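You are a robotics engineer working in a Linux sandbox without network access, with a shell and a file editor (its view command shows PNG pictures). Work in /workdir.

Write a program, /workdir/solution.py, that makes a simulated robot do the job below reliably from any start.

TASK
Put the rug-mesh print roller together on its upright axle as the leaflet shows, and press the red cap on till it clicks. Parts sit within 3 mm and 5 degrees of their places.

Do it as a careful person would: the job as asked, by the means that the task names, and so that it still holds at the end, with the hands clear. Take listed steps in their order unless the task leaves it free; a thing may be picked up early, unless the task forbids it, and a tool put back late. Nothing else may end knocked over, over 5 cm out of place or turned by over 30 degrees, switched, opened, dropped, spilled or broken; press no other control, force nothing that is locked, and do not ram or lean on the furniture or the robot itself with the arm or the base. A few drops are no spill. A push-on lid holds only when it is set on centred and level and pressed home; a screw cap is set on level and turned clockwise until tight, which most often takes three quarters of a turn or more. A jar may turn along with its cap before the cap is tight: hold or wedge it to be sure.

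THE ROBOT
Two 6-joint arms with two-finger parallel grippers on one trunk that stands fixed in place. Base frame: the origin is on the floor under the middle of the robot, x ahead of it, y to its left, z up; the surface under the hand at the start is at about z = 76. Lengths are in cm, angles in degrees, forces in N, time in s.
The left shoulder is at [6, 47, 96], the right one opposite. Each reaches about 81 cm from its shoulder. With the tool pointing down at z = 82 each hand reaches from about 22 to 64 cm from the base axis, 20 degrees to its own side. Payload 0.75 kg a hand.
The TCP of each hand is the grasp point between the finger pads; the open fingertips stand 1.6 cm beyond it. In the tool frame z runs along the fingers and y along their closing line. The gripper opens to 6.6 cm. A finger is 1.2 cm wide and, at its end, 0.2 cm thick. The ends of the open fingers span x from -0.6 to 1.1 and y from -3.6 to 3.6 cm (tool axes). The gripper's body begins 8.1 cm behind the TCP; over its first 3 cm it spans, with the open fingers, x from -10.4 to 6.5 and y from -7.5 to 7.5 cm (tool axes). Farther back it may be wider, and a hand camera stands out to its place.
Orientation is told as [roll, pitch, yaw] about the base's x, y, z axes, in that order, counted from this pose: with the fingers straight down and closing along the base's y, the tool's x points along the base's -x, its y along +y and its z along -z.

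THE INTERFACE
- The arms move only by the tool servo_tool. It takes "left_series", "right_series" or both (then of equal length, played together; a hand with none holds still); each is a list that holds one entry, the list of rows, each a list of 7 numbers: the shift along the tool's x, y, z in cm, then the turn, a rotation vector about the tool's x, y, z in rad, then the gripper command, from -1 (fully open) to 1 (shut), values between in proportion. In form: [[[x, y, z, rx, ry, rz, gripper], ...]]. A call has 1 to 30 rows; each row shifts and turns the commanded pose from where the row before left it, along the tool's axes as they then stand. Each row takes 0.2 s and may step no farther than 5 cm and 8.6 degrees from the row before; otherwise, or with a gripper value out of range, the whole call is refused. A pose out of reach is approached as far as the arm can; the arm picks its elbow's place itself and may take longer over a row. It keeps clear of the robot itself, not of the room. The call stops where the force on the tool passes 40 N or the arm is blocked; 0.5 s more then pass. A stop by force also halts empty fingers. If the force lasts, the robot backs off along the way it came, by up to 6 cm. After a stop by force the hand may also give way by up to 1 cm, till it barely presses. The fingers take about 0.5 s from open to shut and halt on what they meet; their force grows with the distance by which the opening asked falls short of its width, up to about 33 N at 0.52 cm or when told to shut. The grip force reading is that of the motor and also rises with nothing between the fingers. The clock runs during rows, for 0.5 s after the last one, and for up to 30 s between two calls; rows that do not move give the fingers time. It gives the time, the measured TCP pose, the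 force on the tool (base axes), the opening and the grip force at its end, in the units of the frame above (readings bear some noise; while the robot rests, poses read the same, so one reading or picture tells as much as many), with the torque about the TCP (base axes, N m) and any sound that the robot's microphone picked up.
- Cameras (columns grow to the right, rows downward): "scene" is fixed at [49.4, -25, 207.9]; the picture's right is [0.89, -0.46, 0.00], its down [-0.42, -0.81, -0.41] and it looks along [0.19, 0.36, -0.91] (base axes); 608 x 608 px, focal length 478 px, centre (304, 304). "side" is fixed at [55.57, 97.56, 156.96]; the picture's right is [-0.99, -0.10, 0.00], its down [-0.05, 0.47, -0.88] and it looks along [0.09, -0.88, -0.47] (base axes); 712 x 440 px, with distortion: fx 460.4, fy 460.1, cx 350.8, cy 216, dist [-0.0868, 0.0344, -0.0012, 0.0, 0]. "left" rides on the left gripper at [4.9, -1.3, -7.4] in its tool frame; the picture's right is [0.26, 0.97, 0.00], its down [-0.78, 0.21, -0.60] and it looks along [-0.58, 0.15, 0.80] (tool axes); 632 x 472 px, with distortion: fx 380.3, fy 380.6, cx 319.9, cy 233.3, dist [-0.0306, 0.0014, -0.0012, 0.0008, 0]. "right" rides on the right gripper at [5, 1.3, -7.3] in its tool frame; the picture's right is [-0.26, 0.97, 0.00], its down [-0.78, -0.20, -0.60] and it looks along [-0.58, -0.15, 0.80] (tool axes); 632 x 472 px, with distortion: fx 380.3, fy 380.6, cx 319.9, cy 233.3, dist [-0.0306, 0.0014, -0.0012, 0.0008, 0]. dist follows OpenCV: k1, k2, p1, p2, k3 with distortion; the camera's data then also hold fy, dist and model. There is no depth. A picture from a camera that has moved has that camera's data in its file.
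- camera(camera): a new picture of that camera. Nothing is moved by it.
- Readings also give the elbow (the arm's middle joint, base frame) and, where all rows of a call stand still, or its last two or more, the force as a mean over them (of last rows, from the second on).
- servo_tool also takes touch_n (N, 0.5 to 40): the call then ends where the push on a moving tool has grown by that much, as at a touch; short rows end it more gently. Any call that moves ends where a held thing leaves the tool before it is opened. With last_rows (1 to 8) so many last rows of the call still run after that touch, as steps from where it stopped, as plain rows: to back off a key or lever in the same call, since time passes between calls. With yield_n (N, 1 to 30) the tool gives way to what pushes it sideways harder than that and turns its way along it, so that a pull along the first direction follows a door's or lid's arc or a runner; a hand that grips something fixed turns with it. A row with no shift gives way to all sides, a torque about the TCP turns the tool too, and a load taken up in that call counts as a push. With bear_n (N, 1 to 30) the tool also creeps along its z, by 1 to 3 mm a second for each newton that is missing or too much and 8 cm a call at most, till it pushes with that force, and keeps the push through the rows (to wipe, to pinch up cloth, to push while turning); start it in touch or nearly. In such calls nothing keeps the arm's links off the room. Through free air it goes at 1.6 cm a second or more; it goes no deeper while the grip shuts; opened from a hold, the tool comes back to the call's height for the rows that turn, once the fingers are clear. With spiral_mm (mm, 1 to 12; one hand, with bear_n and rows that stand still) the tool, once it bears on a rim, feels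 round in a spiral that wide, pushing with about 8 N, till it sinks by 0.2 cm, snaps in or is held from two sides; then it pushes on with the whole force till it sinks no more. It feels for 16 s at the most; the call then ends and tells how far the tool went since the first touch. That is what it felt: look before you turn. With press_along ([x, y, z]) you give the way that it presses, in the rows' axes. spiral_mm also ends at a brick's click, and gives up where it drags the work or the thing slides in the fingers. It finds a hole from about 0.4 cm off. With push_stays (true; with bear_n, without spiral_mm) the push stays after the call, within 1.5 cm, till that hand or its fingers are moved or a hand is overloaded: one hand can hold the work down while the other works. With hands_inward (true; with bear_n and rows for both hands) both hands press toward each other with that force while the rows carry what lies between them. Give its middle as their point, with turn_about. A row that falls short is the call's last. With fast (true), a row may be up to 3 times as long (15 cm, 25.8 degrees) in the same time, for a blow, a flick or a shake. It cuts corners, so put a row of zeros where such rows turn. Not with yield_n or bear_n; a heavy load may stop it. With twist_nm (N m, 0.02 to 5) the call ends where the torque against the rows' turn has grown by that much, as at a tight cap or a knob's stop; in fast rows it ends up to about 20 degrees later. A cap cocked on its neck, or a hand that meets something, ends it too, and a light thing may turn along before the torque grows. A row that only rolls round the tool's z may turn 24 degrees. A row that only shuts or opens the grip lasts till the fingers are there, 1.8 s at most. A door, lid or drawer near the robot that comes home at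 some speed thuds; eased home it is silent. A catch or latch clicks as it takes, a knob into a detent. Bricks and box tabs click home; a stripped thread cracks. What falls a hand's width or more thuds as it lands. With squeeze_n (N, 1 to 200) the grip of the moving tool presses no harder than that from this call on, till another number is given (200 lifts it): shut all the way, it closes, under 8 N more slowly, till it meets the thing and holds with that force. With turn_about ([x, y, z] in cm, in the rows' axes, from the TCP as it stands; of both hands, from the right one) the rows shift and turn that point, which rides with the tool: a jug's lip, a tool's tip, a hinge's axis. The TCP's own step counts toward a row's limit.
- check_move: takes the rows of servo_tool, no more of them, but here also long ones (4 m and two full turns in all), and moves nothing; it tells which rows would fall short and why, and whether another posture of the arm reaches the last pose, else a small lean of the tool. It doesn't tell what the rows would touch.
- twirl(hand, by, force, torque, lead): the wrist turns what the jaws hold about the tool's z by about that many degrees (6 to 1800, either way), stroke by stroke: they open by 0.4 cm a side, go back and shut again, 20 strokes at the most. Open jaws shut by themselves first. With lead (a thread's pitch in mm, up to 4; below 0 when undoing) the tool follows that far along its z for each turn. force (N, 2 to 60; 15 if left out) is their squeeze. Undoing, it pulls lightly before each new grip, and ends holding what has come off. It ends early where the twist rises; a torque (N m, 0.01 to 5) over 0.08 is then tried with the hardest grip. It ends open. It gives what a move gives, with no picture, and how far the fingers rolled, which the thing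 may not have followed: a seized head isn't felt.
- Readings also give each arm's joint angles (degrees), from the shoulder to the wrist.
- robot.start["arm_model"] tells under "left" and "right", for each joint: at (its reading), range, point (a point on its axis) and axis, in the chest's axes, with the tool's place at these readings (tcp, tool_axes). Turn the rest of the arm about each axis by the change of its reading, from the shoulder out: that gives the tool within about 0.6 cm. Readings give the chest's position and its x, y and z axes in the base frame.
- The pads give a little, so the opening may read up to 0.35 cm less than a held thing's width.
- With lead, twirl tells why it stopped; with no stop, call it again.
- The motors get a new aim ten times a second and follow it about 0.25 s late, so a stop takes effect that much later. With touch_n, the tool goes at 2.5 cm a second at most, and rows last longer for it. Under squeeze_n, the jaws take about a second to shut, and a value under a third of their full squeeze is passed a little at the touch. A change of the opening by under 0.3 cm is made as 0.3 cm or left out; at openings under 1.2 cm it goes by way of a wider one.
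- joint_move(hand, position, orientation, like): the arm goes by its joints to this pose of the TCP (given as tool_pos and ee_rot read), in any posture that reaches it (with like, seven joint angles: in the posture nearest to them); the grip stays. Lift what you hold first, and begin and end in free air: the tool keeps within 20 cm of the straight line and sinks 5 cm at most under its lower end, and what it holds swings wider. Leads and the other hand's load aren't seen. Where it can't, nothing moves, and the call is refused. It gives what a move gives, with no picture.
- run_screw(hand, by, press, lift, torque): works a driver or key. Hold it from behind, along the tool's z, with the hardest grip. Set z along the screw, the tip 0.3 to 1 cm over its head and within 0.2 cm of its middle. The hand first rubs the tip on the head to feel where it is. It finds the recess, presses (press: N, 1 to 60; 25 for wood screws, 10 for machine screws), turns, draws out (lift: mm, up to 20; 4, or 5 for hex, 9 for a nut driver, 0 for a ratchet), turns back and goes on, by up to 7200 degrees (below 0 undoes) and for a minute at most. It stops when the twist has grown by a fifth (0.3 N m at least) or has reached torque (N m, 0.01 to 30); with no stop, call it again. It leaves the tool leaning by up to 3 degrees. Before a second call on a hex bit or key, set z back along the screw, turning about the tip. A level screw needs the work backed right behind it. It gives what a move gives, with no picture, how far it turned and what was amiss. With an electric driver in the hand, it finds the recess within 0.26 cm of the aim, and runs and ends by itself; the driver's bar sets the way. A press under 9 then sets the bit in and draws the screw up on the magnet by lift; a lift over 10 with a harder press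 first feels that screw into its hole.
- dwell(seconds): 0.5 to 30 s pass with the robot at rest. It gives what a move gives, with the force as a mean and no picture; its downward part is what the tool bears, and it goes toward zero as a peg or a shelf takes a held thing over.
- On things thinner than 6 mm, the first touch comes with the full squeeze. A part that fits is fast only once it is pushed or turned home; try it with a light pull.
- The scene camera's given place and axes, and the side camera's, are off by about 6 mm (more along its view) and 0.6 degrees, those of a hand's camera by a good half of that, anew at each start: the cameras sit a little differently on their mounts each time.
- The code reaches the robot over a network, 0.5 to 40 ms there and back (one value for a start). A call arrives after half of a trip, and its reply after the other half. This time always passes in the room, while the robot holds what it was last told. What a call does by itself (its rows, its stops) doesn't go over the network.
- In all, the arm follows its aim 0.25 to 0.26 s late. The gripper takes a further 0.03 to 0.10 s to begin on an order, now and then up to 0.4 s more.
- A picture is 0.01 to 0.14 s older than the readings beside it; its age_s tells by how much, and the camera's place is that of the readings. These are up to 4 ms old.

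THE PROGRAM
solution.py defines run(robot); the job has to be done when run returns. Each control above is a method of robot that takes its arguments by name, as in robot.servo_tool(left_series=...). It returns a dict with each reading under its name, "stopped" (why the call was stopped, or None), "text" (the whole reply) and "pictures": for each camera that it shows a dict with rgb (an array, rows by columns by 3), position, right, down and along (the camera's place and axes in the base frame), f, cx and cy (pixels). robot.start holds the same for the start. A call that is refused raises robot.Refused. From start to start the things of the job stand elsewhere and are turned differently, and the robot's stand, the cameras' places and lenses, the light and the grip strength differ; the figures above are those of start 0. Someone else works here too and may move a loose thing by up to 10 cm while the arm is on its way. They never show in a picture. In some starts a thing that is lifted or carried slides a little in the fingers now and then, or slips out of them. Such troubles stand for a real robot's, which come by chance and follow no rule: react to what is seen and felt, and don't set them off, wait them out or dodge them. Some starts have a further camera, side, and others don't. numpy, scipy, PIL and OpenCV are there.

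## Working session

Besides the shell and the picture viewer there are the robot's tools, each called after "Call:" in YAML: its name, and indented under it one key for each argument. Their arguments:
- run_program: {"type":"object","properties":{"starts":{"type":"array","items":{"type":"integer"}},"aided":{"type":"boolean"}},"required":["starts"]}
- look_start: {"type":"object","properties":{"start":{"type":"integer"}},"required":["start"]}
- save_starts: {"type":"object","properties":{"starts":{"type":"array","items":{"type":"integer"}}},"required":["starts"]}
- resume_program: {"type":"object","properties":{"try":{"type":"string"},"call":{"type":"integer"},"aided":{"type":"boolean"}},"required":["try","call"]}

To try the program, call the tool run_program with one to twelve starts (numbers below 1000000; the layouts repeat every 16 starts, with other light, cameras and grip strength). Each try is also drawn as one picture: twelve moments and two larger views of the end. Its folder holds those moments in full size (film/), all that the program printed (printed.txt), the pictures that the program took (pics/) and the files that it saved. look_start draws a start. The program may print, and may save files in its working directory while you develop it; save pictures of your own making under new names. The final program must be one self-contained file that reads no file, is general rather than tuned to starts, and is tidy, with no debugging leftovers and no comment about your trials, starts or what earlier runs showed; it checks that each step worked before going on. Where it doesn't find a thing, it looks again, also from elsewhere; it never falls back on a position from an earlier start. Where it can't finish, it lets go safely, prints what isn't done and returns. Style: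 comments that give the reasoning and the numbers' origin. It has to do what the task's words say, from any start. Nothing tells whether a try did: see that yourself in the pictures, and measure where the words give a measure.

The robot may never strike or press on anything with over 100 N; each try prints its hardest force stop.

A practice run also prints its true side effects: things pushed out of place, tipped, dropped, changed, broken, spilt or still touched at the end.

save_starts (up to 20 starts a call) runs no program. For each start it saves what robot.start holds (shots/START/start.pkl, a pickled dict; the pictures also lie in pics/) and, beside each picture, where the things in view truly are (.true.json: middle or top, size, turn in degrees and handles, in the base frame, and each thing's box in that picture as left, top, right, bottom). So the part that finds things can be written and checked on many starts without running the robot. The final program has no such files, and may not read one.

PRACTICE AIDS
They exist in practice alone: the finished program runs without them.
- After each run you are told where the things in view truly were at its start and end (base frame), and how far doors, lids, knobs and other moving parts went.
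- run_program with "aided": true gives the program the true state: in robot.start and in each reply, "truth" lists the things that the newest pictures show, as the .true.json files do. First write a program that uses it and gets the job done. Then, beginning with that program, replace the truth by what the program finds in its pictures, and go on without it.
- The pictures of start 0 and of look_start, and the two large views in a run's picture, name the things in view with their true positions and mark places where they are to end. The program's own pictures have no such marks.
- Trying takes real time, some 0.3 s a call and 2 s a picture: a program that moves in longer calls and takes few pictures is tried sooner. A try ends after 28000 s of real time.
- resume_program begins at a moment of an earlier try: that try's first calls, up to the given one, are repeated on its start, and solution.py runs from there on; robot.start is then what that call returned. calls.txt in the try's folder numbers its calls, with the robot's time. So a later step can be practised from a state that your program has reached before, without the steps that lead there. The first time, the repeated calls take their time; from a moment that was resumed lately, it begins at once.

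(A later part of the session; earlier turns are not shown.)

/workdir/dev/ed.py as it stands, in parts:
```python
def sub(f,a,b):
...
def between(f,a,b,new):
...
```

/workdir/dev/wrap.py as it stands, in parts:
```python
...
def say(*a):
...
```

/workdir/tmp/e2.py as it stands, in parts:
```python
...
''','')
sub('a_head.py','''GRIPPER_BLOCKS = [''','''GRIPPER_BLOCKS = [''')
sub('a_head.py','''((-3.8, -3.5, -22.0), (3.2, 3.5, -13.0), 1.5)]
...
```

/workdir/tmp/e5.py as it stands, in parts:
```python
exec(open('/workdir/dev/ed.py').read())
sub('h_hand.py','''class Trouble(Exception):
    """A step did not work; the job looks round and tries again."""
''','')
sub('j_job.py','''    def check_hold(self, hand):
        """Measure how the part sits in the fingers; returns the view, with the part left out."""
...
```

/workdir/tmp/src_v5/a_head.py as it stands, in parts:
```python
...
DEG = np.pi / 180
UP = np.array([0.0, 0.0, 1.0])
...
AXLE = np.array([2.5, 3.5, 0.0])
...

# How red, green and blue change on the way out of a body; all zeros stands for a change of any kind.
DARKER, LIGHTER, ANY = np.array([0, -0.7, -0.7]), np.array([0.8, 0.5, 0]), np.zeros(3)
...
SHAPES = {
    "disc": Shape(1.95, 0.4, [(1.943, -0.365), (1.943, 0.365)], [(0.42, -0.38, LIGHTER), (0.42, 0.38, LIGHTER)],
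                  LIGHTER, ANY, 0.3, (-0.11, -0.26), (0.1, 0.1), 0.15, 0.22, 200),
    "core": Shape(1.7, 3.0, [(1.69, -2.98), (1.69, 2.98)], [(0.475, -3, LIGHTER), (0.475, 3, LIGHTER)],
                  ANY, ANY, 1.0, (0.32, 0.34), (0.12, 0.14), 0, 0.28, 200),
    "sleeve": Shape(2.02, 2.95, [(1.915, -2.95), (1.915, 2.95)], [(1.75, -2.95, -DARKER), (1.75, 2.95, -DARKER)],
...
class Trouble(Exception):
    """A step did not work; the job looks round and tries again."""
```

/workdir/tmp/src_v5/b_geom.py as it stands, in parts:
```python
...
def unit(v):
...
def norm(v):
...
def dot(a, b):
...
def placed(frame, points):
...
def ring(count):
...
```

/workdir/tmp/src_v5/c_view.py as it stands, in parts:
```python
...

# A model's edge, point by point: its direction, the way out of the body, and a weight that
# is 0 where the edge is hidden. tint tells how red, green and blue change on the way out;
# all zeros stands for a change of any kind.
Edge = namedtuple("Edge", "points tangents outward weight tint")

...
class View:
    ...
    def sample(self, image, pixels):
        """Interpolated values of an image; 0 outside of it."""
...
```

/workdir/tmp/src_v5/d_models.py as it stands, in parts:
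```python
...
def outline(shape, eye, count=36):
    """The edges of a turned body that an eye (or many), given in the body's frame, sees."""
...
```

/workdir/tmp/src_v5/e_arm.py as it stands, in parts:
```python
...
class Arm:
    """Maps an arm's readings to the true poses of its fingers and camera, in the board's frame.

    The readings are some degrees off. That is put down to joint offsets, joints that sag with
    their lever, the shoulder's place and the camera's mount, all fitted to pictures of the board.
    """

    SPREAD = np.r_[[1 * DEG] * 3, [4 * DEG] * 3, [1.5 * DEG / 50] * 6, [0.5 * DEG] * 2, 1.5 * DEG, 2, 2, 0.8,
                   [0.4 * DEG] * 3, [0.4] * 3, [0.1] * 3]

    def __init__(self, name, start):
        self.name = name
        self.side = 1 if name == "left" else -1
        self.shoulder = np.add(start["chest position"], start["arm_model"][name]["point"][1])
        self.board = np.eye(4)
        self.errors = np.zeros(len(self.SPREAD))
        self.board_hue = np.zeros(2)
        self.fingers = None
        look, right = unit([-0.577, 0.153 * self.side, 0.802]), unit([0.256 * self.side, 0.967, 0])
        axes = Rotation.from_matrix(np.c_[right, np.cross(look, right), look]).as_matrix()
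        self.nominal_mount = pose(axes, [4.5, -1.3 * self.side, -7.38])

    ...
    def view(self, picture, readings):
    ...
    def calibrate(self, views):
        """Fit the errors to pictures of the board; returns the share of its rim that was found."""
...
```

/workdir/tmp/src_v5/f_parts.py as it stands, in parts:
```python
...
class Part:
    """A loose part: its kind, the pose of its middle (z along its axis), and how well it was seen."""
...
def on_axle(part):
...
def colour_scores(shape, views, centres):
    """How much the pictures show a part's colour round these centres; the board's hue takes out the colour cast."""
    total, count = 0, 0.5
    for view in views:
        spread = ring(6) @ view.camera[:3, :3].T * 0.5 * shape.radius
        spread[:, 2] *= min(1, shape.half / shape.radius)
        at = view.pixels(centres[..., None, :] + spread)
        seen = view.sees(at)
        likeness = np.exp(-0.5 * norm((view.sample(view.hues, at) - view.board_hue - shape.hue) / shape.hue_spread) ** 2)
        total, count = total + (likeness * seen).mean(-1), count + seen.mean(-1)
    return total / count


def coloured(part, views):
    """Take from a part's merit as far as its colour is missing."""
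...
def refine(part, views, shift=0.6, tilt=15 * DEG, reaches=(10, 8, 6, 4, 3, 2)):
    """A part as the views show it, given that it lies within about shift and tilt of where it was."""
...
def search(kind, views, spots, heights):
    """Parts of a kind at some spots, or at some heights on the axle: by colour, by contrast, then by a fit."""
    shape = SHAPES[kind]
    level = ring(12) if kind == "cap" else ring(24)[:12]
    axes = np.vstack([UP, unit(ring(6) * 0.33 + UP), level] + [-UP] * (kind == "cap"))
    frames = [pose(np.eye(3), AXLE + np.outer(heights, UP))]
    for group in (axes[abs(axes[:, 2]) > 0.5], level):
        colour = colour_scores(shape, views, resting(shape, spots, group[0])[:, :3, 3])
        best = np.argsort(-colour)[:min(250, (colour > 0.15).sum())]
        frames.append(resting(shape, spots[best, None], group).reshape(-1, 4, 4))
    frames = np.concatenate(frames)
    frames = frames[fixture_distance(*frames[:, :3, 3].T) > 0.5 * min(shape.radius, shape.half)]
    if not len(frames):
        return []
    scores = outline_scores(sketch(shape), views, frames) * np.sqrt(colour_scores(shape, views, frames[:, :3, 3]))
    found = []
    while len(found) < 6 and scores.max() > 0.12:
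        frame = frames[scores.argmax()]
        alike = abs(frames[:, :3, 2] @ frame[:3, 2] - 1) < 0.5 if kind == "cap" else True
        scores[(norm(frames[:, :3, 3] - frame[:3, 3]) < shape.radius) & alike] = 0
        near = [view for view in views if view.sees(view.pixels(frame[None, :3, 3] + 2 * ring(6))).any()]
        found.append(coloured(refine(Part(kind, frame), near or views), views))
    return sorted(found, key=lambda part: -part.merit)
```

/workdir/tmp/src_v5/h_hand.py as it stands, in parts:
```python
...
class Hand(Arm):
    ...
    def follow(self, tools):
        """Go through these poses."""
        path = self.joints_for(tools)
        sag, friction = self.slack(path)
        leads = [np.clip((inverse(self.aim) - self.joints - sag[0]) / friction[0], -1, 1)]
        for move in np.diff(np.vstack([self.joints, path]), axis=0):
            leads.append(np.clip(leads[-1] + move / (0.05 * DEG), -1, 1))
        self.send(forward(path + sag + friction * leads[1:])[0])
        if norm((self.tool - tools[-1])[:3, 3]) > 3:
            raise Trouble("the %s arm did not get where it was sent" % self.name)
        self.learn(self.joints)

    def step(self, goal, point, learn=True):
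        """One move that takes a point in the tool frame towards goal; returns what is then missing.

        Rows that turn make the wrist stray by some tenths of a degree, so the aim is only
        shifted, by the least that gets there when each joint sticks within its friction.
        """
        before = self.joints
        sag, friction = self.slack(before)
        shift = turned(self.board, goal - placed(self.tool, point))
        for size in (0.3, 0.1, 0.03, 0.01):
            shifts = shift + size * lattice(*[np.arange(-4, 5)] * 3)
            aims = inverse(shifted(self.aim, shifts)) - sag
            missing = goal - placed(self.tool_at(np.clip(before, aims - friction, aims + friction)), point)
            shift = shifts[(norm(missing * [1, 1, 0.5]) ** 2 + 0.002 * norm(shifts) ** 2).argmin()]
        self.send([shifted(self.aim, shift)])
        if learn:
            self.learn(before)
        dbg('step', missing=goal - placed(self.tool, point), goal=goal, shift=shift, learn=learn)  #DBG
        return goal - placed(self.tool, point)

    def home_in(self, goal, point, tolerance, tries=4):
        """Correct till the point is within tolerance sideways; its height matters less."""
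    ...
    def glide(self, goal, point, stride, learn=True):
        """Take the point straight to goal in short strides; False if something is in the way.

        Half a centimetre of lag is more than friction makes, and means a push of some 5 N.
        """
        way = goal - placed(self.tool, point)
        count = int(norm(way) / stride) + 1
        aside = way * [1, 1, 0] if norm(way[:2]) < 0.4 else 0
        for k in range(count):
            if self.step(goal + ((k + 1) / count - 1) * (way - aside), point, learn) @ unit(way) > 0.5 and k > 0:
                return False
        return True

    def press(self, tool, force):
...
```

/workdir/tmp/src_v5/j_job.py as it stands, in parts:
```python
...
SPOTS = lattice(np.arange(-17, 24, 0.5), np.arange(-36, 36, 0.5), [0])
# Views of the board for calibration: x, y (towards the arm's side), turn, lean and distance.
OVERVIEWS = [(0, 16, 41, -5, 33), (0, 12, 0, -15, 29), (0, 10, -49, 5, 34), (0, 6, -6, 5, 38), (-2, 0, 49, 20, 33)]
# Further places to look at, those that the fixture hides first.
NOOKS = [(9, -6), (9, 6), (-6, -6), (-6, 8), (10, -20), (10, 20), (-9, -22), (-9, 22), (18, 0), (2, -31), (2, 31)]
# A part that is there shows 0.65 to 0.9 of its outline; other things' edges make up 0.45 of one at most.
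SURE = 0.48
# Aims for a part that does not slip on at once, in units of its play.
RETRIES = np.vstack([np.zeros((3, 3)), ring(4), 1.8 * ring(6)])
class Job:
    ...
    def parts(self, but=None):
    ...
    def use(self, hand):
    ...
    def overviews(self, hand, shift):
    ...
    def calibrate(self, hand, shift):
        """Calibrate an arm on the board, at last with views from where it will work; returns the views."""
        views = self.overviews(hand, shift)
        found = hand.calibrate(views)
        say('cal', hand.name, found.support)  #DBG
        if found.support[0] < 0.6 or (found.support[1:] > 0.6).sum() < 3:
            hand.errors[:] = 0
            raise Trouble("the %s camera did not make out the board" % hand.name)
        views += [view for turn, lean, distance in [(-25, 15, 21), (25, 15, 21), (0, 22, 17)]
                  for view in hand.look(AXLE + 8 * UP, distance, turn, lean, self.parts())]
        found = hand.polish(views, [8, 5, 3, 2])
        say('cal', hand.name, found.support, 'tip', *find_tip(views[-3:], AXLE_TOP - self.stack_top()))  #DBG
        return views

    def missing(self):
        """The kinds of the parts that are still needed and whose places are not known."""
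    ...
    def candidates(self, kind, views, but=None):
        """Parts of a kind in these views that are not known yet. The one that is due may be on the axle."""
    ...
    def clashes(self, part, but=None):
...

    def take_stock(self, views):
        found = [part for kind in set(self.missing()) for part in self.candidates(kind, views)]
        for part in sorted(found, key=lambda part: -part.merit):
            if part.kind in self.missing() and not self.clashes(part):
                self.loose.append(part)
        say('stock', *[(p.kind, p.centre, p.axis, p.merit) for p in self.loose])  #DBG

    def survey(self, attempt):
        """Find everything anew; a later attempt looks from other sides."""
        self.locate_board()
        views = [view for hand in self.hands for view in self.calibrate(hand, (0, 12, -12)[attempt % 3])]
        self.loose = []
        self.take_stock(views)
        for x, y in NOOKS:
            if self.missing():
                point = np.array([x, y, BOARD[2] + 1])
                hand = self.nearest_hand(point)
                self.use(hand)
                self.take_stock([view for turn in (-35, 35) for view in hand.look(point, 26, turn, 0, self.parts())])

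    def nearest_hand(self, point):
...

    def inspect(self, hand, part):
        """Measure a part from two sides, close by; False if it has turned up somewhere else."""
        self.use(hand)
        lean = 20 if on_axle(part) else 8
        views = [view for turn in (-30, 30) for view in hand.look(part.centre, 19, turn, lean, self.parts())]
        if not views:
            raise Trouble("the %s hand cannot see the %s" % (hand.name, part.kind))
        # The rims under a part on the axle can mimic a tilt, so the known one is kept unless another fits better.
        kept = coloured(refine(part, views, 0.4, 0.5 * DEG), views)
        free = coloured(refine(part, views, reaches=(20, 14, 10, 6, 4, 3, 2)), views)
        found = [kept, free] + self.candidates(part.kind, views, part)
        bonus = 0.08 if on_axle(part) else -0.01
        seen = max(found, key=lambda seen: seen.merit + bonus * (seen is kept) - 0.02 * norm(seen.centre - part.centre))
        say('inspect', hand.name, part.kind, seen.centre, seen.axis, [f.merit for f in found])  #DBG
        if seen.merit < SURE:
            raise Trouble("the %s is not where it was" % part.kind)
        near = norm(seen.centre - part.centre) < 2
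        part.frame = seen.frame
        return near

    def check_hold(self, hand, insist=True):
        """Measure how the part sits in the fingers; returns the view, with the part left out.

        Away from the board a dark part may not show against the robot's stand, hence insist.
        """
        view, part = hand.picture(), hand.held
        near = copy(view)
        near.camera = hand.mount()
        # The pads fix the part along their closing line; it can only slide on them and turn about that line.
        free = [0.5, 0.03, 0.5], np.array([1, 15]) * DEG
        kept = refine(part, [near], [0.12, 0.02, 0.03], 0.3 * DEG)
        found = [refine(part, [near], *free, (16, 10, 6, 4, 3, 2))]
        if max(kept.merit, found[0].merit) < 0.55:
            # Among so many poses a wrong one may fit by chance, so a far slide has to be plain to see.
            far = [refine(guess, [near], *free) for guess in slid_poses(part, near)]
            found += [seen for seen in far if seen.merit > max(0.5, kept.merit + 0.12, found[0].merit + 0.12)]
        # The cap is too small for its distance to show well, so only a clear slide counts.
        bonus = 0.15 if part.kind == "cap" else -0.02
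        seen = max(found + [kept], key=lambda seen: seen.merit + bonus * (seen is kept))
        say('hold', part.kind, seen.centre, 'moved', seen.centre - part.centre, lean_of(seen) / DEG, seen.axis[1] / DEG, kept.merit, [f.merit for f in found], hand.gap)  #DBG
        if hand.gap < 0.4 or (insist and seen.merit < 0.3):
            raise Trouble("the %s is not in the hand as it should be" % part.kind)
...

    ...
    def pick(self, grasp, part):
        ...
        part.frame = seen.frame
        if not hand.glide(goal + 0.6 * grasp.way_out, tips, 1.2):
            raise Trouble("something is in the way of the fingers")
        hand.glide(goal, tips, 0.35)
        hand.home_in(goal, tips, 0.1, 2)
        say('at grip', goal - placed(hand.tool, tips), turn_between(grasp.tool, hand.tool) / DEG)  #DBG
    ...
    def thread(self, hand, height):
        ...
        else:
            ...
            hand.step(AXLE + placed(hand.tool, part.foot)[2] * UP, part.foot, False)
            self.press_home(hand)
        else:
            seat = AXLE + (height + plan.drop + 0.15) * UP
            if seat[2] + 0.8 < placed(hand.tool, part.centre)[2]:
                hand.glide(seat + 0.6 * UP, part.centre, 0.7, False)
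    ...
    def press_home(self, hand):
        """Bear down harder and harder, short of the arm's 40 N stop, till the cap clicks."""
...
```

```bash
cd /workdir; cat > tmp/e1.py <<'E'
exec(open('/workdir/dev/ed.py').read())
# ---- hand
sub('h_hand.py','''        if norm((self.tool - tools[-1])[:3, 3]) > 3:
            raise Trouble''','''        if norm((self.tool - tools[-1])[:3, 3]) > 3:
            self.offset[:] = 0
            raise Trouble''')
sub('h_hand.py','''        way = goal - placed(self.tool, point)
        count = int(norm(way) / stride) + 1
''','''        way, offset = goal - placed(self.tool, point), self.offset
        count = int(norm(way) / stride) + 1
''')
sub('h_hand.py','''@ unit(way) > 0.5 and k > 0:
                return False''','''@ unit(way) > 0.5 and k > 0:
                # What was learned against an obstacle does not hold in free air.
                self.offset = offset
                return False''')
sub('h_hand.py','''        Rows that turn make the wrist stray by some tenths of a degree, so the aim is only
        shifted, by the least that gets there when each joint sticks within its friction.''',
'''        The wrist's joints have the most play, so the aim is not turned but only shifted,
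        by the least that gets there when each joint sticks within its friction.''')
# ---- job
sub('j_job.py','''        if not hand.glide(goal + 0.6 * grasp.way_out, tips, 1.2):
            raise Trouble("something is in the way of the fingers")
        hand.glide(goal, tips, 0.35)
''','''        arrived = hand.glide(goal + 0.6 * grasp.way_out, tips, 1.2) and hand.glide(goal, tips, 0.35)
        # A fingertip that lands on a disc, the lowest part, stays 0.65 cm short.
        if not arrived or (placed(hand.tool, tips) - goal) @ grasp.way_out > 0.4:
            raise Trouble("something is in the way of the fingers")
''')
sub('j_job.py','''# A part that is there shows 0.65 to 0.9 of its outline; other things' edges make up 0.45 of one at most.
SURE = 0.48
''','''# Shares of a part's outline. Fingers and shadows hide up to a third of a real part's; the edges of
# other things can make up about half of one, but not from two sides and close by.
SURE, PLAIN = 0.48, 0.62
''')
between('j_job.py','    def take_stock(self, views):','    def survey(','''    def take_stock(self, views):
        """Note the missing parts that these views show; a doubtful one gets a closer look first."""
        found = [part for kind in set(self.missing()) for part in self.candidates(kind, views)]
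        for part in sorted(found, key=lambda part: -part.merit):
            if part.kind in self.missing() and not self.clashes(part):
                if part.merit < PLAIN:
                    part = self.measure(self.nearest_hand(part.centre), part)
                if part.merit > SURE and not self.clashes(part):
                    self.loose.append(part)
        say('stock', *[(p.kind, p.centre, p.axis, p.merit) for p in self.loose])  #DBG

''')
between('j_job.py','    def inspect(self, hand, part):','    def check_hold(','''    def measure(self, hand, part):
        """A part as it shows from two sides, close by; without merit if the hand cannot look there."""
        self.use(hand)
        lean = 20 if on_axle(part) else 8
        views = [view for turn in (-30, 30) for view in hand.look(part.centre, 19, turn, lean, self.parts())]
        if not views:
            return Part(part.kind, part.frame)
        # The rims under a part on the axle can mimic a tilt, so the known one is kept unless another fits better.
        kept = coloured(refine(part, views, 0.4, 0.5 * DEG), views)
        free = coloured(refine(part, views, reaches=(20, 14, 10, 6, 4, 3, 2)), views)
        found = [kept, free] + self.candidates(part.kind, views, part)
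        bonus = 0.08 if on_axle(part) else -0.01
        seen = max(found, key=lambda seen: seen.merit + bonus * (seen is kept) - 0.02 * norm(seen.centre - part.centre))
        say('inspect', hand.name, part.kind, seen.centre, seen.axis, [f.merit for f in found])  #DBG
        return seen

    def inspect(self, hand, part):
        """Measure a known part anew; False if it has turned up somewhere else."""
        seen = self.measure(hand, part)
        if seen.merit < SURE:
            raise Trouble("the %s is not where it was" % part.kind)
        near = norm(seen.centre - part.centre) < 2
        part.frame = seen.frame
        return near

''')
sub('j_job.py','''            self.press_home(hand)
        else:''','''            self.press_home(hand)
            self.check_hold(hand, insist=False)
            hand.home_in(AXLE + placed(hand.tool, part.foot)[2] * UP, part.foot, 0.12, 2)
        else:''')
sub('j_job.py','''        views = self.overviews(hand, shift)
        found = hand.calibrate(views)
''','''        views = self.overviews(hand, shift)
        if len(views) < 3:
            raise Trouble("the %s hand cannot get over the board" % hand.name)
        found = hand.calibrate(views)
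''')
sub('f_parts.py','''    shape = SHAPES[kind]
    level = ring(12)''','''    if not views:
        return []
    shape = SHAPES[kind]
    level = ring(12)''')
sub('f_parts.py','''        likeness = np.exp(-0.5 * norm((view.sample(view.hues, at) - view.board_hue - shape.hue) / shape.hue_spread) ** 2)
''','''        off = (view.sample(view.hues, at) - view.board_hue - shape.hue) / shape.hue_spread
        likeness = np.exp(-0.5 * dot(off, off))
''')
sub('c_view.py','''# A model's edge, point by point: its direction, the way out of the body, and a weight that
# is 0 where the edge is hidden. tint tells how red, green and blue change on the way out;
# all zeros stands for a change of any kind.
''','''# A model's edge, point by point: its direction, the way out of the body, a weight that
# is 0 where the edge is hidden, and its tint (see DARKER).
''')
sub('a_head.py','# How red, green and blue change on the way out of a body;','# Tints: how red, green and blue change on the way out of a body;')
sub('e_arm.py','''    SPREAD = np.r_[''','''    # How large the errors may be, going by the robot's description (2 to 6 degrees at the fingers, half of
    # 0.6 cm and 0.6 degrees at the camera): six joint offsets, six sags for a lever of 50 cm, turn and shift
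    # of the shoulder, turn and shift of the camera's mount, and the shift of the pads.
    SPREAD = np.r_[''')
sub('e_arm.py','''        look, right = unit(''','''        # The camera's mount as the robot's description gives it, counted from the pads' middle.
        look, right = unit(''')
sub('j_job.py','''# Views of the board for calibration: x, y (towards the arm's side), turn, lean and distance.
''','''# Views of the board for calibration: x, y (towards the arm's side), turn, lean and distance.
# They differ in every joint's angle, so that the joints' errors can be told apart.
''')
E
python tmp/e1.py && python dev/build.py && grep -n "self.offset" src/h_hand.py
```

```text
1830 lines
19:        self.offset = np.zeros(6)
57:        return (self.offset + self.SAG[0] + self.SAG[1] * levers,
68:            dbg('aim', hand=self.name, aim=inverse(self.aim), joints=self.joints, offset=self.offset.copy(), held=bool(self.held))  #DBG
77:        self.offset[:] = 0
107:        self.offset = np.clip(self.offset + gain * (lead - expected), -2.5 * DEG, 2.5 * DEG)
118:            self.offset[:] = 0
153:        way, offset = goal - placed(self.tool, point), self.offset
159:                self.offset = offset
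```

Call:
run_program:
  starts: [223,222,305,306,307,308,310,312,313,314,315,319]

```text
start 223: the program ran to its end; ended at 503 s after 425 calls; force stops 0; side effects: none; picture: runs/015_start223/film.png
truly, at the start (base frame, cm): roller end disc middle [46.6, -9.8, 77.0], turned -131.0 degrees; wooden roller core middle [51.8, 13.2, 77.7], turned -84.0 degrees; mesh roller sleeve middle [28.8, 8.7, 79.9], turned 34.0 degrees; roller end disc middle [33.8, 0.8, 77.3], turned 44.0 degrees; red axle cap middle [34.9, 6.0, 77.6], turned -137.0 degrees; roller frame middle [39.0, -4.8, 82.0], turned -90.0 degrees; roller project board middle [36.5, 0.0, 79.5], turned -90.0 degrees; rug grip mesh middle [56.9, 27.6, 76.1], its own corners [[54.6, 30.9, 76.1], [53.5, 25.4, 76.1], [59.6, 24.2, 76.1], [60.7, 29.7, 76.1]], 100% lying open
truly, at the end (base frame, cm): roller end disc middle [39.1, 3.5, 85.9], turned -101.0 degrees; wooden roller core middle [39.1, 3.5, 82.5], turned 49.0 degrees; mesh roller sleeve middle [39.1, 3.4, 82.5], turned 49.0 degrees; roller end disc middle [39.1, 3.5, 79.1], turned 28.0 degrees; red axle cap middle [39.1, 3.5, 87.1], turned -128.0 degrees; sponge middle [54.5, 39.0, 77.4]; brayer roller middle [55.0, -36.5, 77.5], turned to 0.3 degrees (shut 0.0, open 360.0); brayer middle [54.5, -43.1, 77.1], turned 86.0 degrees; roller frame middle [39.0, -4.8, 82.0], turned -90.0 degrees; rug grip mesh middle [56.9, 27.6, 76.1], its own corners [[54.6, 30.9, 76.1], [53.5, 25.4, 76.1], [59.6, 24.2, 76.1], [60.7, 29.7, 76.1]], 100% lying open
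truly, parts that move: brayer roller turns from 0 (shut) to 360 (open) degrees: 0.3 at the start, 0.3 to 0.3 on the way, 0.3 at the end; white paint flip lid turns from 0 (shut) to 160 (open) degrees: -0 at the start, -0 to -0 on the way, -0 at the end; teal paint flip lid turns from 0 (shut) to 160 (open) degrees: -0 at the start, -0 to -0 on the way, -0 at the end
The roller is together and its cap has clicked.
425 calls 425 pics 75 real 1010.53 cpu 63.12

start 222: the program ran to its end; ended at 578 s after 489 calls; force stops 0; side effects: none; picture: runs/015_start222/film.png
truly, at the start (base frame, cm): roller end disc middle [30.8, 15.2, 76.9], turned -36.0 degrees; wooden roller core middle [39.8, -13.3, 79.9], turned -177.0 degrees; mesh roller sleeve middle [48.7, 17.7, 79.9], turned 121.0 degrees; roller end disc middle [38.2, -2.2, 77.3], turned 161.0 degrees; red axle cap middle [31.0, -9.6, 76.8], turned 94.0 degrees; roller frame middle [44.0, -9.8, 82.0], turned -90.0 degrees; roller project board middle [41.5, -5.0, 79.5], turned -90.0 degrees; rug grip mesh middle [61.9, 22.6, 76.1], its own corners [[59.6, 25.9, 76.1], [58.5, 20.4, 76.1], [64.6, 19.2, 76.1], [65.7, 24.7, 76.1]], 100% lying open; sponge middle [59.5, 34.0, 77.4]
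truly, at the end (base frame, cm): roller end disc middle [44.0, -1.5, 79.1], turned 62.0 degrees; wooden roller core middle [43.9, -1.5, 82.5], turned -152.0 degrees; mesh roller sleeve middle [43.9, -1.4, 82.5], turned 105.0 degrees; roller end disc middle [44.0, -1.5, 85.9], turned 161.0 degrees; red axle cap middle [43.9, -1.5, 87.1], turned -168.0 degrees; roller frame middle [44.0, -9.8, 82.0], turned -90.0 degrees; brayer roller middle [60.0, -41.5, 77.5], turned to 0.3 degrees (shut 0.0, open 360.0); sponge middle [59.5, 34.0, 77.4]; brayer middle [59.5, -48.1, 77.1], turned 86.0 degrees; roller project board middle [41.5, -5.0, 79.5], turned -90.0 degrees
truly, parts that move: brayer roller turns from 0 (shut) to 360 (open) degrees: 0.3 at the start, 0.3 to 0.3 on the way, 0.3 at the end
The roller is together and its cap has clicked.
489 calls 489 pics 87 real 1081.74 cpu 69.31

start 305: the program ran to its end; ended at 520 s after 463 calls; force stops 0; side effects: none; picture: runs/015_start305/film.png
truly, at the start (base frame, cm): roller end disc middle [45.4, 12.7, 77.3], turned 100.0 degrees; wooden roller core middle [32.7, -3.4, 79.9], turned -169.0 degrees; mesh roller sleeve middle [30.2, 16.2, 79.4], turned -106.0 degrees; roller end disc middle [39.6, -18.6, 77.3], turned 90.0 degrees; red axle cap middle [47.2, -12.9, 77.6], turned 2.0 degrees; roller frame middle [44.0, 0.2, 82.0], turned -90.0 degrees; roller project board middle [41.5, 5.0, 79.5], turned -90.0 degrees; brayer roller middle [60.0, -31.5, 77.5], turned to 0.3 degrees (shut 0.0, open 360.0)
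truly, at the end (base frame, cm): roller end disc middle [43.9, 8.6, 85.9], turned 122.0 degrees; wooden roller core middle [43.9, 8.6, 82.5], turned -149.0 degrees; mesh roller sleeve middle [43.9, 8.6, 82.5], turned -20.0 degrees; roller end disc middle [43.9, 8.6, 79.1], turned 62.0 degrees; red axle cap middle [43.9, 8.6, 87.1], turned -58.0 degrees; brayer middle [59.5, -38.1, 77.1], turned 86.0 degrees; brayer roller middle [60.0, -31.5, 77.5], turned to 0.3 degrees (shut 0.0, open 360.0); sponge middle [59.5, 44.0, 77.4]; roller frame middle [44.0, 0.3, 82.0], turned -89.0 degrees; rug grip mesh middle [61.9, 32.6, 76.1], its own corners [[59.6, 35.9, 76.1], [58.5, 30.5, 76.1], [64.6, 29.2, 76.1], [65.7, 34.7, 76.1]], 100% lying open
truly, parts that move: brayer roller turns from 0 (shut) to 360 (open) degrees: 0.3 at the start, 0.3 to 0.3 on the way, 0.3 at the end; teal paint flip lid turns from 0 (shut) to 160 (open) degrees: -0 at the start, -0 to -0 on the way, -0 at the end; sepia ink pad lid turns from 0 (shut) to 170 (open) degrees: -0 at the start, -0 to -0 on the way, -0 at the end
The roller is together and its cap has clicked.
463 calls 463 pics 76 real 1023.90 cpu 66.42

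start 306: the program ran to its end; ended at 480 s after 418 calls; force stops 0; side effects: none; picture: runs/015_start306/film.png
truly, at the start (base frame, cm): roller end disc middle [48.9, -5.8, 77.3], turned -84.0 degrees; wooden roller core middle [35.2, -13.0, 79.9], turned 128.0 degrees; mesh roller sleeve middle [48.4, 21.3, 79.4], turned 22.0 degrees; roller end disc middle [34.8, -5.8, 77.3], turned 87.0 degrees; red axle cap middle [32.6, 13.2, 77.6], turned 64.0 degrees; roller frame middle [44.0, -9.8, 82.0], turned -90.0 degrees; roller project board middle [41.5, -5.0, 79.5], turned -90.0 degrees; rug grip mesh middle [61.9, 22.6, 76.1], its own corners [[59.6, 25.9, 76.1], [58.5, 20.4, 76.1], [64.6, 19.2, 76.1], [65.7, 24.7, 76.1]], 100% lying open; sponge middle [59.5, 34.0, 77.4]
truly, at the end (base frame, cm): roller end disc middle [44.0, -1.5, 79.1], turned -140.0 degrees; wooden roller core middle [43.9, -1.5, 82.5], turned 128.0 degrees; mesh roller sleeve middle [44.0, -1.5, 82.5], turned -53.0 degrees; roller end disc middle [43.9, -1.5, 85.9], turned 88.0 degrees; red axle cap middle [43.9, -1.5, 87.1], turned 42.0 degrees; roller frame middle [44.0, -9.8, 82.0], turned -90.0 degrees; sponge middle [59.5, 34.0, 77.4]; brayer roller middle [60.0, -41.5, 77.5], turned to 0.3 degrees (shut 0.0, open 360.0); brayer middle [59.5, -48.1, 77.1], turned 86.0 degrees; roller project board middle [41.5, -5.0, 79.5], turned -90.0 degrees
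truly, parts that move: brayer roller turns from 0 (shut) to 360 (open) degrees: 0.3 at the start, 0.3 to 0.3 on the way, 0.3 at the end; teal paint flip lid turns from 0 (shut) to 160 (open) degrees: -0 at the start, -0 to -0 on the way, -0 at the end; white paint flip lid turns from 0 (shut) to 160 (open) degrees: -0 at the start, -0 to -0 on the way, -0 at the end
The roller is together and its cap has clicked.
418 calls 418 pics 74 real 954.15 cpu 63.38

start 307: the program ran to its end; ended at 487 s after 428 calls; force stops 0; side effects: none; picture: runs/015_start307/film.png
truly, at the start (base frame, cm): roller end disc middle [35.5, 15.2, 77.3], turned -90.0 degrees; wooden roller core middle [39.9, 4.2, 79.9], turned -61.0 degrees; mesh roller sleeve middle [36.8, -11.7, 79.9], turned -142.0 degrees; roller end disc middle [37.4, -3.8, 77.3], turned 65.0 degrees; red axle cap middle [34.1, -19.7, 77.6], turned 174.0 degrees; roller frame middle [44.0, -9.8, 82.0], turned -90.0 degrees; roller project board middle [41.5, -5.0, 79.5], turned -90.0 degrees; brayer roller middle [60.0, -41.5, 77.5], turned to 0.3 degrees (shut 0.0, open 360.0); rug grip mesh middle [61.9, 22.6, 76.1], its own corners [[59.6, 25.9, 76.1], [58.5, 20.5, 76.1], [64.6, 19.2, 76.1], [65.7, 24.7, 76.1]], 100% lying open; sponge middle [59.5, 34.0, 77.4]
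truly, at the end (base frame, cm): roller end disc middle [44.0, -1.5, 79.1], turned -90.0 degrees; wooden roller core middle [44.1, -1.5, 82.5], turned -60.0 degrees; mesh roller sleeve middle [44.1, -1.4, 82.5], turned -127.0 degrees; roller end disc middle [44.0, -1.5, 85.9], turned 66.0 degrees; red axle cap middle [44.1, -1.5, 87.1], turned -161.0 degrees; roller frame middle [44.0, -9.8, 82.0], turned -90.0 degrees; sponge middle [59.5, 34.0, 77.4]; brayer roller middle [60.0, -41.5, 77.5], turned to 0.3 degrees (shut 0.0, open 360.0); roller project board middle [41.5, -5.0, 79.5], turned -90.0 degrees; brayer middle [59.5, -48.1, 77.1], turned 86.0 degrees
truly, parts that move: brayer roller turns from 0 (shut) to 360 (open) degrees: 0.3 at the start, 0.3 to 0.3 on the way, 0.3 at the end; white paint flip lid turns from 0 (shut) to 160 (open) degrees: -0 at the start, -0 to -0 on the way, -0 at the end; teal paint flip lid turns from 0 (shut) to 160 (open) degrees: -0 at the start, -0 to -0 on the way, -0 at the end
The roller is together and its cap has clicked.
428 calls 428 pics 75 real 971.90 cpu 65.28

start 308: the program ran to its end; ended at 534 s after 476 calls; force stops 0; side effects: none; picture: runs/015_start308/film.png
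truly, at the start (base frame, cm): roller end disc middle [50.4, 6.9, 77.3], turned -134.0 degrees; wooden roller core middle [52.2, -8.6, 79.0], turned -139.0 degrees; mesh roller sleeve middle [52.3, 20.0, 79.0], turned -56.0 degrees; roller end disc middle [30.8, 4.0, 76.9], turned 95.0 degrees; red axle cap middle [33.6, -4.1, 77.6], turned 90.0 degrees; roller frame middle [44.0, -9.8, 82.0], turned -90.0 degrees; roller project board middle [41.5, -5.0, 79.5], turned -90.0 degrees; rug grip mesh middle [61.9, 22.6, 76.1], its own corners [[59.6, 25.9, 76.1], [58.5, 20.4, 76.1], [64.6, 19.2, 76.1], [65.7, 24.7, 76.1]], 100% lying open; sponge middle [59.5, 34.0, 77.4]
truly, at the end (base frame, cm): roller end disc middle [43.9, -1.5, 85.9], turned -130.0 degrees; wooden roller core middle [44.0, -1.5, 82.5], turned -128.0 degrees; mesh roller sleeve middle [44.0, -1.4, 82.5], turned -79.0 degrees; roller end disc middle [44.0, -1.5, 79.1], turned 35.0 degrees; red axle cap middle [43.9, -1.5, 87.1], turned 74.0 degrees; roller frame middle [44.0, -9.8, 82.0], turned -90.0 degrees; brayer roller middle [60.0, -41.5, 77.5], turned to 0.3 degrees (shut 0.0, open 360.0); sponge middle [59.5, 34.0, 77.4]; brayer middle [59.5, -48.1, 77.1], turned 86.0 degrees; roller project board middle [41.5, -5.0, 79.5], turned -90.0 degrees
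truly, parts that move: brayer roller turns from 0 (shut) to 360 (open) degrees: 0.3 at the start, 0.3 to 0.3 on the way, 0.3 at the end; teal paint flip lid turns from 0 (shut) to 160 (open) degrees: -0 at the start, -0 to -0 on the way, -0 at the end; white paint flip lid turns from 0 (shut) to 160 (open) degrees: -0 at the start, -0 to -0 on the way, -0 at the end
The roller is together and its cap has clicked.
476 calls 476 pics 81 real 1063.01 cpu 66.30

start 310: the program ran to its end; ended at 483 s after 431 calls; force stops 0; side effects: none; picture: runs/015_start310/film.png
truly, at the start (base frame, cm): roller end disc middle [47.5, 6.0, 76.4], turned 69.0 degrees; wooden roller core middle [35.3, 11.7, 79.9], turned 92.0 degrees; mesh roller sleeve middle [44.7, -7.7, 79.9], turned 28.0 degrees; roller end disc middle [30.8, 5.9, 77.3], turned -15.0 degrees; red axle cap middle [29.3, -18.4, 77.6], turned -29.0 degrees; roller frame middle [39.0, -4.8, 82.0], turned -90.0 degrees; roller project board middle [36.5, 0.0, 79.5], turned -90.0 degrees; rug grip mesh middle [56.9, 27.6, 76.1], its own corners [[54.6, 30.9, 76.1], [53.5, 25.4, 76.1], [59.6, 24.2, 76.1], [60.7, 29.7, 76.1]], 100% lying open; sponge middle [54.5, 39.0, 77.4]; brayer roller middle [55.0, -36.5, 77.5], turned to 0.3 degrees (shut 0.0, open 360.0)
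truly, at the end (base frame, cm): roller end disc middle [39.0, 3.5, 79.1], turned 25.0 degrees; wooden roller core middle [39.1, 3.5, 82.5], turned 92.0 degrees; mesh roller sleeve middle [39.1, 3.4, 82.5], turned 66.0 degrees; roller end disc middle [39.1, 3.5, 85.9], turned -19.0 degrees; red axle cap middle [39.1, 3.5, 87.1], turned -21.0 degrees; brayer roller middle [55.0, -36.5, 77.5], turned to 0.3 degrees (shut 0.0, open 360.0); roller frame middle [39.0, -4.8, 82.0], turned -90.0 degrees; sponge middle [54.5, 39.0, 77.4]; brayer middle [54.5, -43.1, 77.1], turned 86.0 degrees; rug grip mesh middle [56.9, 27.6, 76.1], its own corners [[54.6, 30.9, 76.1], [53.5, 25.4, 76.1], [59.6, 24.2, 76.1], [60.7, 29.7, 76.1]], 100% lying open
truly, parts that move: brayer roller turns from 0 (shut) to 360 (open) degrees: 0.3 at the start, 0.3 to 0.3 on the way, 0.3 at the end; white paint flip lid turns from 0 (shut) to 160 (open) degrees: -0 at the start, -0 to -0 on the way, -0 at the end; teal paint flip lid turns from 0 (shut) to 160 (open) degrees: -0 at the start, -0 to -0 on the way, -0 at the end
The roller is together and its cap has clicked.
431 calls 431 pics 76 real 971.48 cpu 62.06

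start 312: the program ran to its end; ended at 574 s after 491 calls; force stops 0; side effects: none; picture: runs/015_start312/film.png
truly, at the start (base frame, cm): roller end disc middle [49.3, 8.0, 77.3], turned -112.0 degrees; wooden roller core middle [39.4, 2.5, 79.9], turned 12.0 degrees; mesh roller sleeve middle [46.9, 17.2, 79.9], turned -127.0 degrees; roller end disc middle [32.0, -1.6, 77.1], turned -140.0 degrees; red axle cap middle [39.0, -12.3, 77.6], turned -38.0 degrees; roller frame middle [44.0, -9.8, 82.0], turned -90.0 degrees; roller project board middle [41.5, -5.0, 79.5], turned -90.0 degrees
truly, at the end (base frame, cm): roller end disc middle [44.0, -1.5, 79.1], turned -121.0 degrees; wooden roller core middle [44.0, -1.6, 82.5], turned 5.0 degrees; mesh roller sleeve middle [43.9, -1.6, 82.5], turned -149.0 degrees; roller end disc middle [43.9, -1.5, 85.9], turned 155.0 degrees; red axle cap middle [44.0, -1.5, 87.1], turned -1.0 degrees; roller frame middle [44.0, -9.9, 82.0], turned -90.0 degrees; sponge middle [59.5, 34.0, 77.4]; brayer roller middle [60.0, -41.5, 77.5], turned to 0.3 degrees (shut 0.0, open 360.0); brayer middle [59.5, -48.1, 77.1], turned 86.0 degrees
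truly, parts that move: brayer roller turns from 0 (shut) to 360 (open) degrees: 0.3 at the start, 0.3 to 0.3 on the way, 0.3 at the end
Trying again: the disc is not where it was
The roller is together and its cap has clicked.
491 calls 491 pics 96 real 1054.66 cpu 80.36

start 313: the program ran to its end; ended at 532 s after 455 calls; force stops 0; side effects: none; picture: runs/015_start313/film.png
truly, at the start (base frame, cm): roller end disc middle [50.1, 19.6, 77.3], turned 21.0 degrees; wooden roller core middle [35.6, 9.0, 79.9], turned 82.0 degrees; mesh roller sleeve middle [40.3, 17.9, 79.9], turned -179.0 degrees; roller end disc middle [49.1, -6.3, 77.3], turned -68.0 degrees; red axle cap middle [42.3, -20.9, 76.7], turned 126.0 degrees; roller frame middle [44.0, 0.2, 82.0], turned -90.0 degrees; roller project board middle [41.5, 5.0, 79.5], turned -90.0 degrees; rug grip mesh middle [61.9, 32.6, 76.1], its own corners [[59.6, 35.9, 76.1], [58.5, 30.4, 76.1], [64.6, 29.2, 76.1], [65.7, 34.7, 76.1]], 100% lying open
truly, at the end (base frame, cm): roller end disc middle [43.9, 8.5, 85.9], turned 6.0 degrees; wooden roller core middle [44.0, 8.5, 82.5], turned 85.0 degrees; mesh roller sleeve middle [43.9, 8.4, 82.5], turned 173.0 degrees; roller end disc middle [44.0, 8.5, 79.1], turned -107.0 degrees; red axle cap middle [43.9, 8.5, 87.1], turned -91.0 degrees; brayer middle [59.5, -38.1, 77.1], turned 86.0 degrees; sponge middle [59.5, 44.0, 77.4]; brayer roller middle [60.0, -31.5, 77.5], turned to 0.3 degrees (shut 0.0, open 360.0); roller project board middle [41.6, 5.0, 79.5], turned -90.0 degrees; rug grip mesh middle [61.9, 32.6, 76.1], its own corners [[59.6, 35.9, 76.1], [58.5, 30.4, 76.1], [64.6, 29.2, 76.1], [65.7, 34.7,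 76.1]], 100% lying open
truly, parts that move: brayer roller turns from 0 (shut) to 360 (open) degrees: 0.3 at the start, 0.3 to 0.3 on the way, 0.3 at the end; sepia ink pad lid turns from 0 (shut) to 170 (open) degrees: -0 at the start, -0 to -0 on the way, -0 at the end; teal paint flip lid turns from 0 (shut) to 160 (open) degrees: -0 at the start, -0 to -0 on the way, -0 at the end; white paint flip lid turns from 0 (shut) to 160 (open) degrees: -0 at the start, -0 to -0 on the way, -0 at the end
The roller is together and its cap has clicked.
455 calls 455 pics 82 real 1030.40 cpu 67.78

start 314: the program ran to its end; ended at 467 s after 412 calls; force stops 0; side effects: none; picture: runs/015_start314/film.png
truly, at the start (base frame, cm): roller end disc middle [34.0, -20.1, 77.3], turned 155.0 degrees; wooden roller core middle [44.8, 4.0, 79.9], turned -21.0 degrees; mesh roller sleeve middle [29.6, -14.0, 79.9], turned -85.0 degrees; roller end disc middle [26.2, -4.1, 76.9], turned 67.0 degrees; red axle cap middle [35.4, 2.2, 77.6], turned 43.0 degrees; roller frame middle [39.0, -4.8, 82.0], turned -90.0 degrees; roller project board middle [36.5, 0.0, 79.5], turned -90.0 degrees
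truly, at the end (base frame, cm): roller end disc middle [39.1, 3.5, 79.1], turned 124.0 degrees; wooden roller core middle [39.1, 3.5, 82.5], turned -39.0 degrees; mesh roller sleeve middle [39.1, 3.5, 82.5], turned -71.0 degrees; roller end disc middle [39.1, 3.5, 85.9], turned 157.0 degrees; red axle cap middle [39.1, 3.5, 87.1], turned -1.0 degrees; sponge middle [54.5, 39.0, 77.4]; brayer roller middle [55.0, -36.5, 77.5], turned to 0.3 degrees (shut 0.0, open 360.0); roller frame middle [39.0, -4.9, 82.0], turned -90.0 degrees; brayer middle [54.5, -43.1, 77.1], turned 86.0 degrees; rug grip mesh middle [56.9, 27.6, 76.1], its own corners [[54.6, 30.9, 76.1], [53.5, 25.4, 76.1], [59.6, 24.2, 76.1], [60.7, 29.7, 76.1]], 100% lying open
truly, parts that move: brayer roller turns from 0 (shut) to 360 (open) degrees: 0.3 at the start, 0.3 to 0.3 on the way, 0.3 at the end; white paint flip lid turns from 0 (shut) to 160 (open) degrees: -0 at the start, -0 to -0 on the way, -0 at the end; teal paint flip lid turns from 0 (shut) to 160 (open) degrees: -0 at the start, -0 to -0 on the way, -0 at the end
The roller is together and its cap has clicked.
412 calls 412 pics 74 real 928.49 cpu 65.08

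start 315: the program ran to its end; ended at 494 s after 420 calls; force stops 0; side effects: none; picture: runs/015_start315/film.png
truly, at the start (base frame, cm): roller end disc middle [31.4, 19.4, 77.0], turned -103.0 degrees; wooden roller core middle [39.8, 4.0, 79.9], turned 175.0 degrees; mesh roller sleeve middle [33.3, -9.7, 79.9], turned -72.0 degrees; roller end disc middle [38.2, 13.3, 77.3], turned 151.0 degrees; red axle cap middle [31.0, -15.8, 76.7], turned -180.0 degrees; roller frame middle [44.0, 0.2, 82.0], turned -90.0 degrees; roller project board middle [41.5, 5.0, 79.5], turned -90.0 degrees; brayer roller middle [60.0, -31.5, 77.5], turned to 0.3 degrees (shut 0.0, open 360.0)
truly, at the end (base frame, cm): roller end disc middle [44.1, 8.5, 85.9], turned -4.0 degrees; wooden roller core middle [44.1, 8.4, 82.5], turned 157.0 degrees; mesh roller sleeve middle [44.1, 8.4, 82.5], turned -49.0 degrees; roller end disc middle [44.1, 8.4, 79.1], turned 134.0 degrees; red axle cap middle [44.1, 8.5, 87.1], turned 60.0 degrees; brayer middle [59.5, -38.1, 77.1], turned 86.0 degrees; sponge middle [59.5, 44.0, 77.4]; brayer roller middle [60.0, -31.5, 77.5], turned to 0.3 degrees (shut 0.0, open 360.0); roller project board middle [41.5, 5.0, 79.5], turned -90.0 degrees; rug grip mesh middle [61.9, 32.6, 76.1], its own corners [[59.6, 35.9, 76.1], [58.5, 30.5, 76.1], [64.6, 29.2, 76.1], [65.7, 34.7, 76.1]], 100% lying open
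truly, parts that move: brayer roller turns from 0 (shut) to 360 (open) degrees: 0.3 at the start, 0.3 to 0.3 on the way, 0.3 at the end; white paint flip lid turns from 0 (shut) to 160 (open) degrees: -0 at the start, -0 to -0 on the way, -0 at the end
The roller is together and its cap has clicked.
420 calls 420 pics 76 real 937.07 cpu 61.57

start 319: the program ran to its end; ended at 488 s after 416 calls; force stops 0; side effects: none; picture: runs/015_start319/film.png
truly, at the start (base frame, cm): roller end disc middle [46.6, -9.8, 77.0], turned -131.0 degrees; wooden roller core middle [51.8, 13.2, 77.7], turned -84.0 degrees; mesh roller sleeve middle [28.8, 8.7, 79.9], turned 34.0 degrees; roller end disc middle [33.8, 0.8, 77.3], turned 44.0 degrees; red axle cap middle [34.9, 6.0, 77.6], turned -137.0 degrees; roller frame middle [39.0, -4.8, 82.0], turned -90.0 degrees; roller project board middle [36.5, 0.0, 79.5], turned -90.0 degrees; rug grip mesh middle [56.9, 27.6, 76.1], its own corners [[54.6, 30.9, 76.1], [53.5, 25.4, 76.1], [59.6, 24.2, 76.1], [60.7, 29.7, 76.1]], 100% lying open; brayer roller middle [55.0, -36.5, 77.5], turned to 0.3 degrees (shut 0.0, open 360.0); sponge middle [54.5, 39.0, 77.4]
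truly, at the end (base frame, cm): roller end disc middle [38.9, 3.5, 85.9], turned -98.0 degrees; wooden roller core middle [39.0, 3.4, 82.5], turned 43.0 degrees; mesh roller sleeve middle [39.0, 3.3, 82.5], turned 43.0 degrees; roller end disc middle [39.0, 3.5, 79.1], turned 28.0 degrees; red axle cap middle [38.9, 3.5, 87.1], turned -129.0 degrees; sponge middle [54.5, 39.0, 77.4]; roller frame middle [39.0, -4.8, 82.0], turned -90.0 degrees; brayer roller middle [55.0, -36.5, 77.5], turned to 0.3 degrees (shut 0.0, open 360.0); brayer middle [54.5, -43.1, 77.1], turned 86.0 degrees; rug grip mesh middle [56.9, 27.6, 76.1], its own corners [[54.6, 30.9, 76.1], [53.5, 25.4, 76.1], [59.6, 24.2, 76.1], [60.7, 29.7, 76.1]], 100% lying open
truly, parts that move: brayer roller turns from 0 (shut) to 360 (open) degrees: 0.3 at the start, 0.3 to 0.3 on the way, 0.3 at the end; white paint flip lid turns from 0 (shut) to 160 (open) degrees: -0 at the start, -0 to -0 on the way, -0 at the end; teal paint flip lid turns from 0 (shut) to 160 (open) degrees: -0 at the start, -0 to -0 on the way, -0 at the end
The roller is together and its cap has clicked.
416 calls 416 pics 74 real 950.77 cpu 63.79
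```

```bash
cd /workdir; grep -v "hold\|sight\| cal " runs/015_start312/notes.txt | cut -c1-250 | head -12; for r in runs/015*; do echo $r hover $(grep -c hover $r/notes.txt) poised $(grep -c poised $r/notes.txt) setdown $(grep -c "set down" $r/notes.txt) inspect $(grep -c inspect $r/notes.txt) $(grep "seated? cap" $r/notes.txt | cut -d'[' -f2) $(grep snap $r/notes.txt | cut -c5-13); done; grep -h "sunk" runs/015*/notes.txt | awk '{gsub(/[][]/,""); if ($5<0.6) print}'
```

```text
  5 board [40.58 -3.61 76.00] 0.95
 54 stock (cap [-2.49 -7.32 1.60] [-0.01 -0.01 1.00] 0.95) (core [-2.08 7.51 3.87] [0.00 0.00 1.00] 0.91) (disc [7.85 13.04 1.25] [0.01 0.01 1.00] 0.89) (disc [-9.54 3.40 1.07] [-0.39 0.00 0.92] 0.86) (sleeve [5.47 22.24 3.82] [-0.02 -0.00 1.00] 0.75
 61 inspect left disc [7.76 13.09 1.40] [0.02 -0.01 1.00] (0.82 0.83 0.83)
 61 grasp disc left 0.62 5.30 [0.00 0.00 1.00] True
 66 pregrasp [0.01 0.03 -0.01] 0.79
 70 at grip [0.04 -0.06 -0.02] [0.43 0.55 0.58]
 71 gap 3.76 29.50
 79 hover 0.35 0.00 [-0.69 0.48] [0.00 0.00 0.00]
 85 mouth [2.58 3.51 11.26] 0.74
 96 poised [0.09 0.05 0.05]
104 sunk [-0.00 0.01 0.74] (3.30 -4.20 2.20)
118 lowered [0.00 0.01 -0.02] (-10.40 11.40 2.60)
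runs/015_start222 hover 6 poised 7 setdown 1 inspect 12 -0.10 -0.03 0.03] press 15
runs/015_start223 hover 5 poised 6 setdown 0 inspect 10 0.20 -0.03 -0.00] press 15
runs/015_start305 hover 5 poised 7 setdown 0 inspect 10 -0.18 0.05 0.05] press 10
runs/015_start306 hover 5 poised 5 setdown 0 inspect 10 -0.07 -0.02 -0.03] press 10
runs/015_start307 hover 5 poised 6 setdown 0 inspect 10 0.07 -0.07 0.06] press 15
runs/015_start308 hover 6 poised 8 setdown 0 inspect 10 -0.05 -0.02 0.08] press 15
runs/015_start310 hover 5 poised 7 setdown 0 inspect 10 0.05 0.05 -0.02] press 10
runs/015_start312 hover 5 poised 7 setdown 0 inspect 11 -0.10 -0.04 0.00] press 15
runs/015_start313 hover 5 poised 7 setdown 0 inspect 11 -0.13 -0.03 0.10] press 15
runs/015_start314 hover 5 poised 5 setdown 0 inspect 10 0.12 -0.07 0.02] press 15
runs/015_start315 hover 5 poised 5 setdown 0 inspect 11 0.12 -0.05 0.05] press 15
runs/015_start319 hover 5 poised 5 setdown 0 inspect 10 -0.02 -0.09 -0.04] press 10
107 sunk -0.32 0.26 -0.05 (6.60 -8.10 6.00)
405 sunk 0.17 -0.08 0.58 (0.70 -1.90 3.70)
104 sunk -0.09 0.05 0.55 (1.70 -1.10 3.20)
180 sunk -0.12 -0.15 0.58 (1.10 1.50 2.40)
361 sunk -0.07 0.28 -0.10 (5.30 -7.90 1.50)
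```

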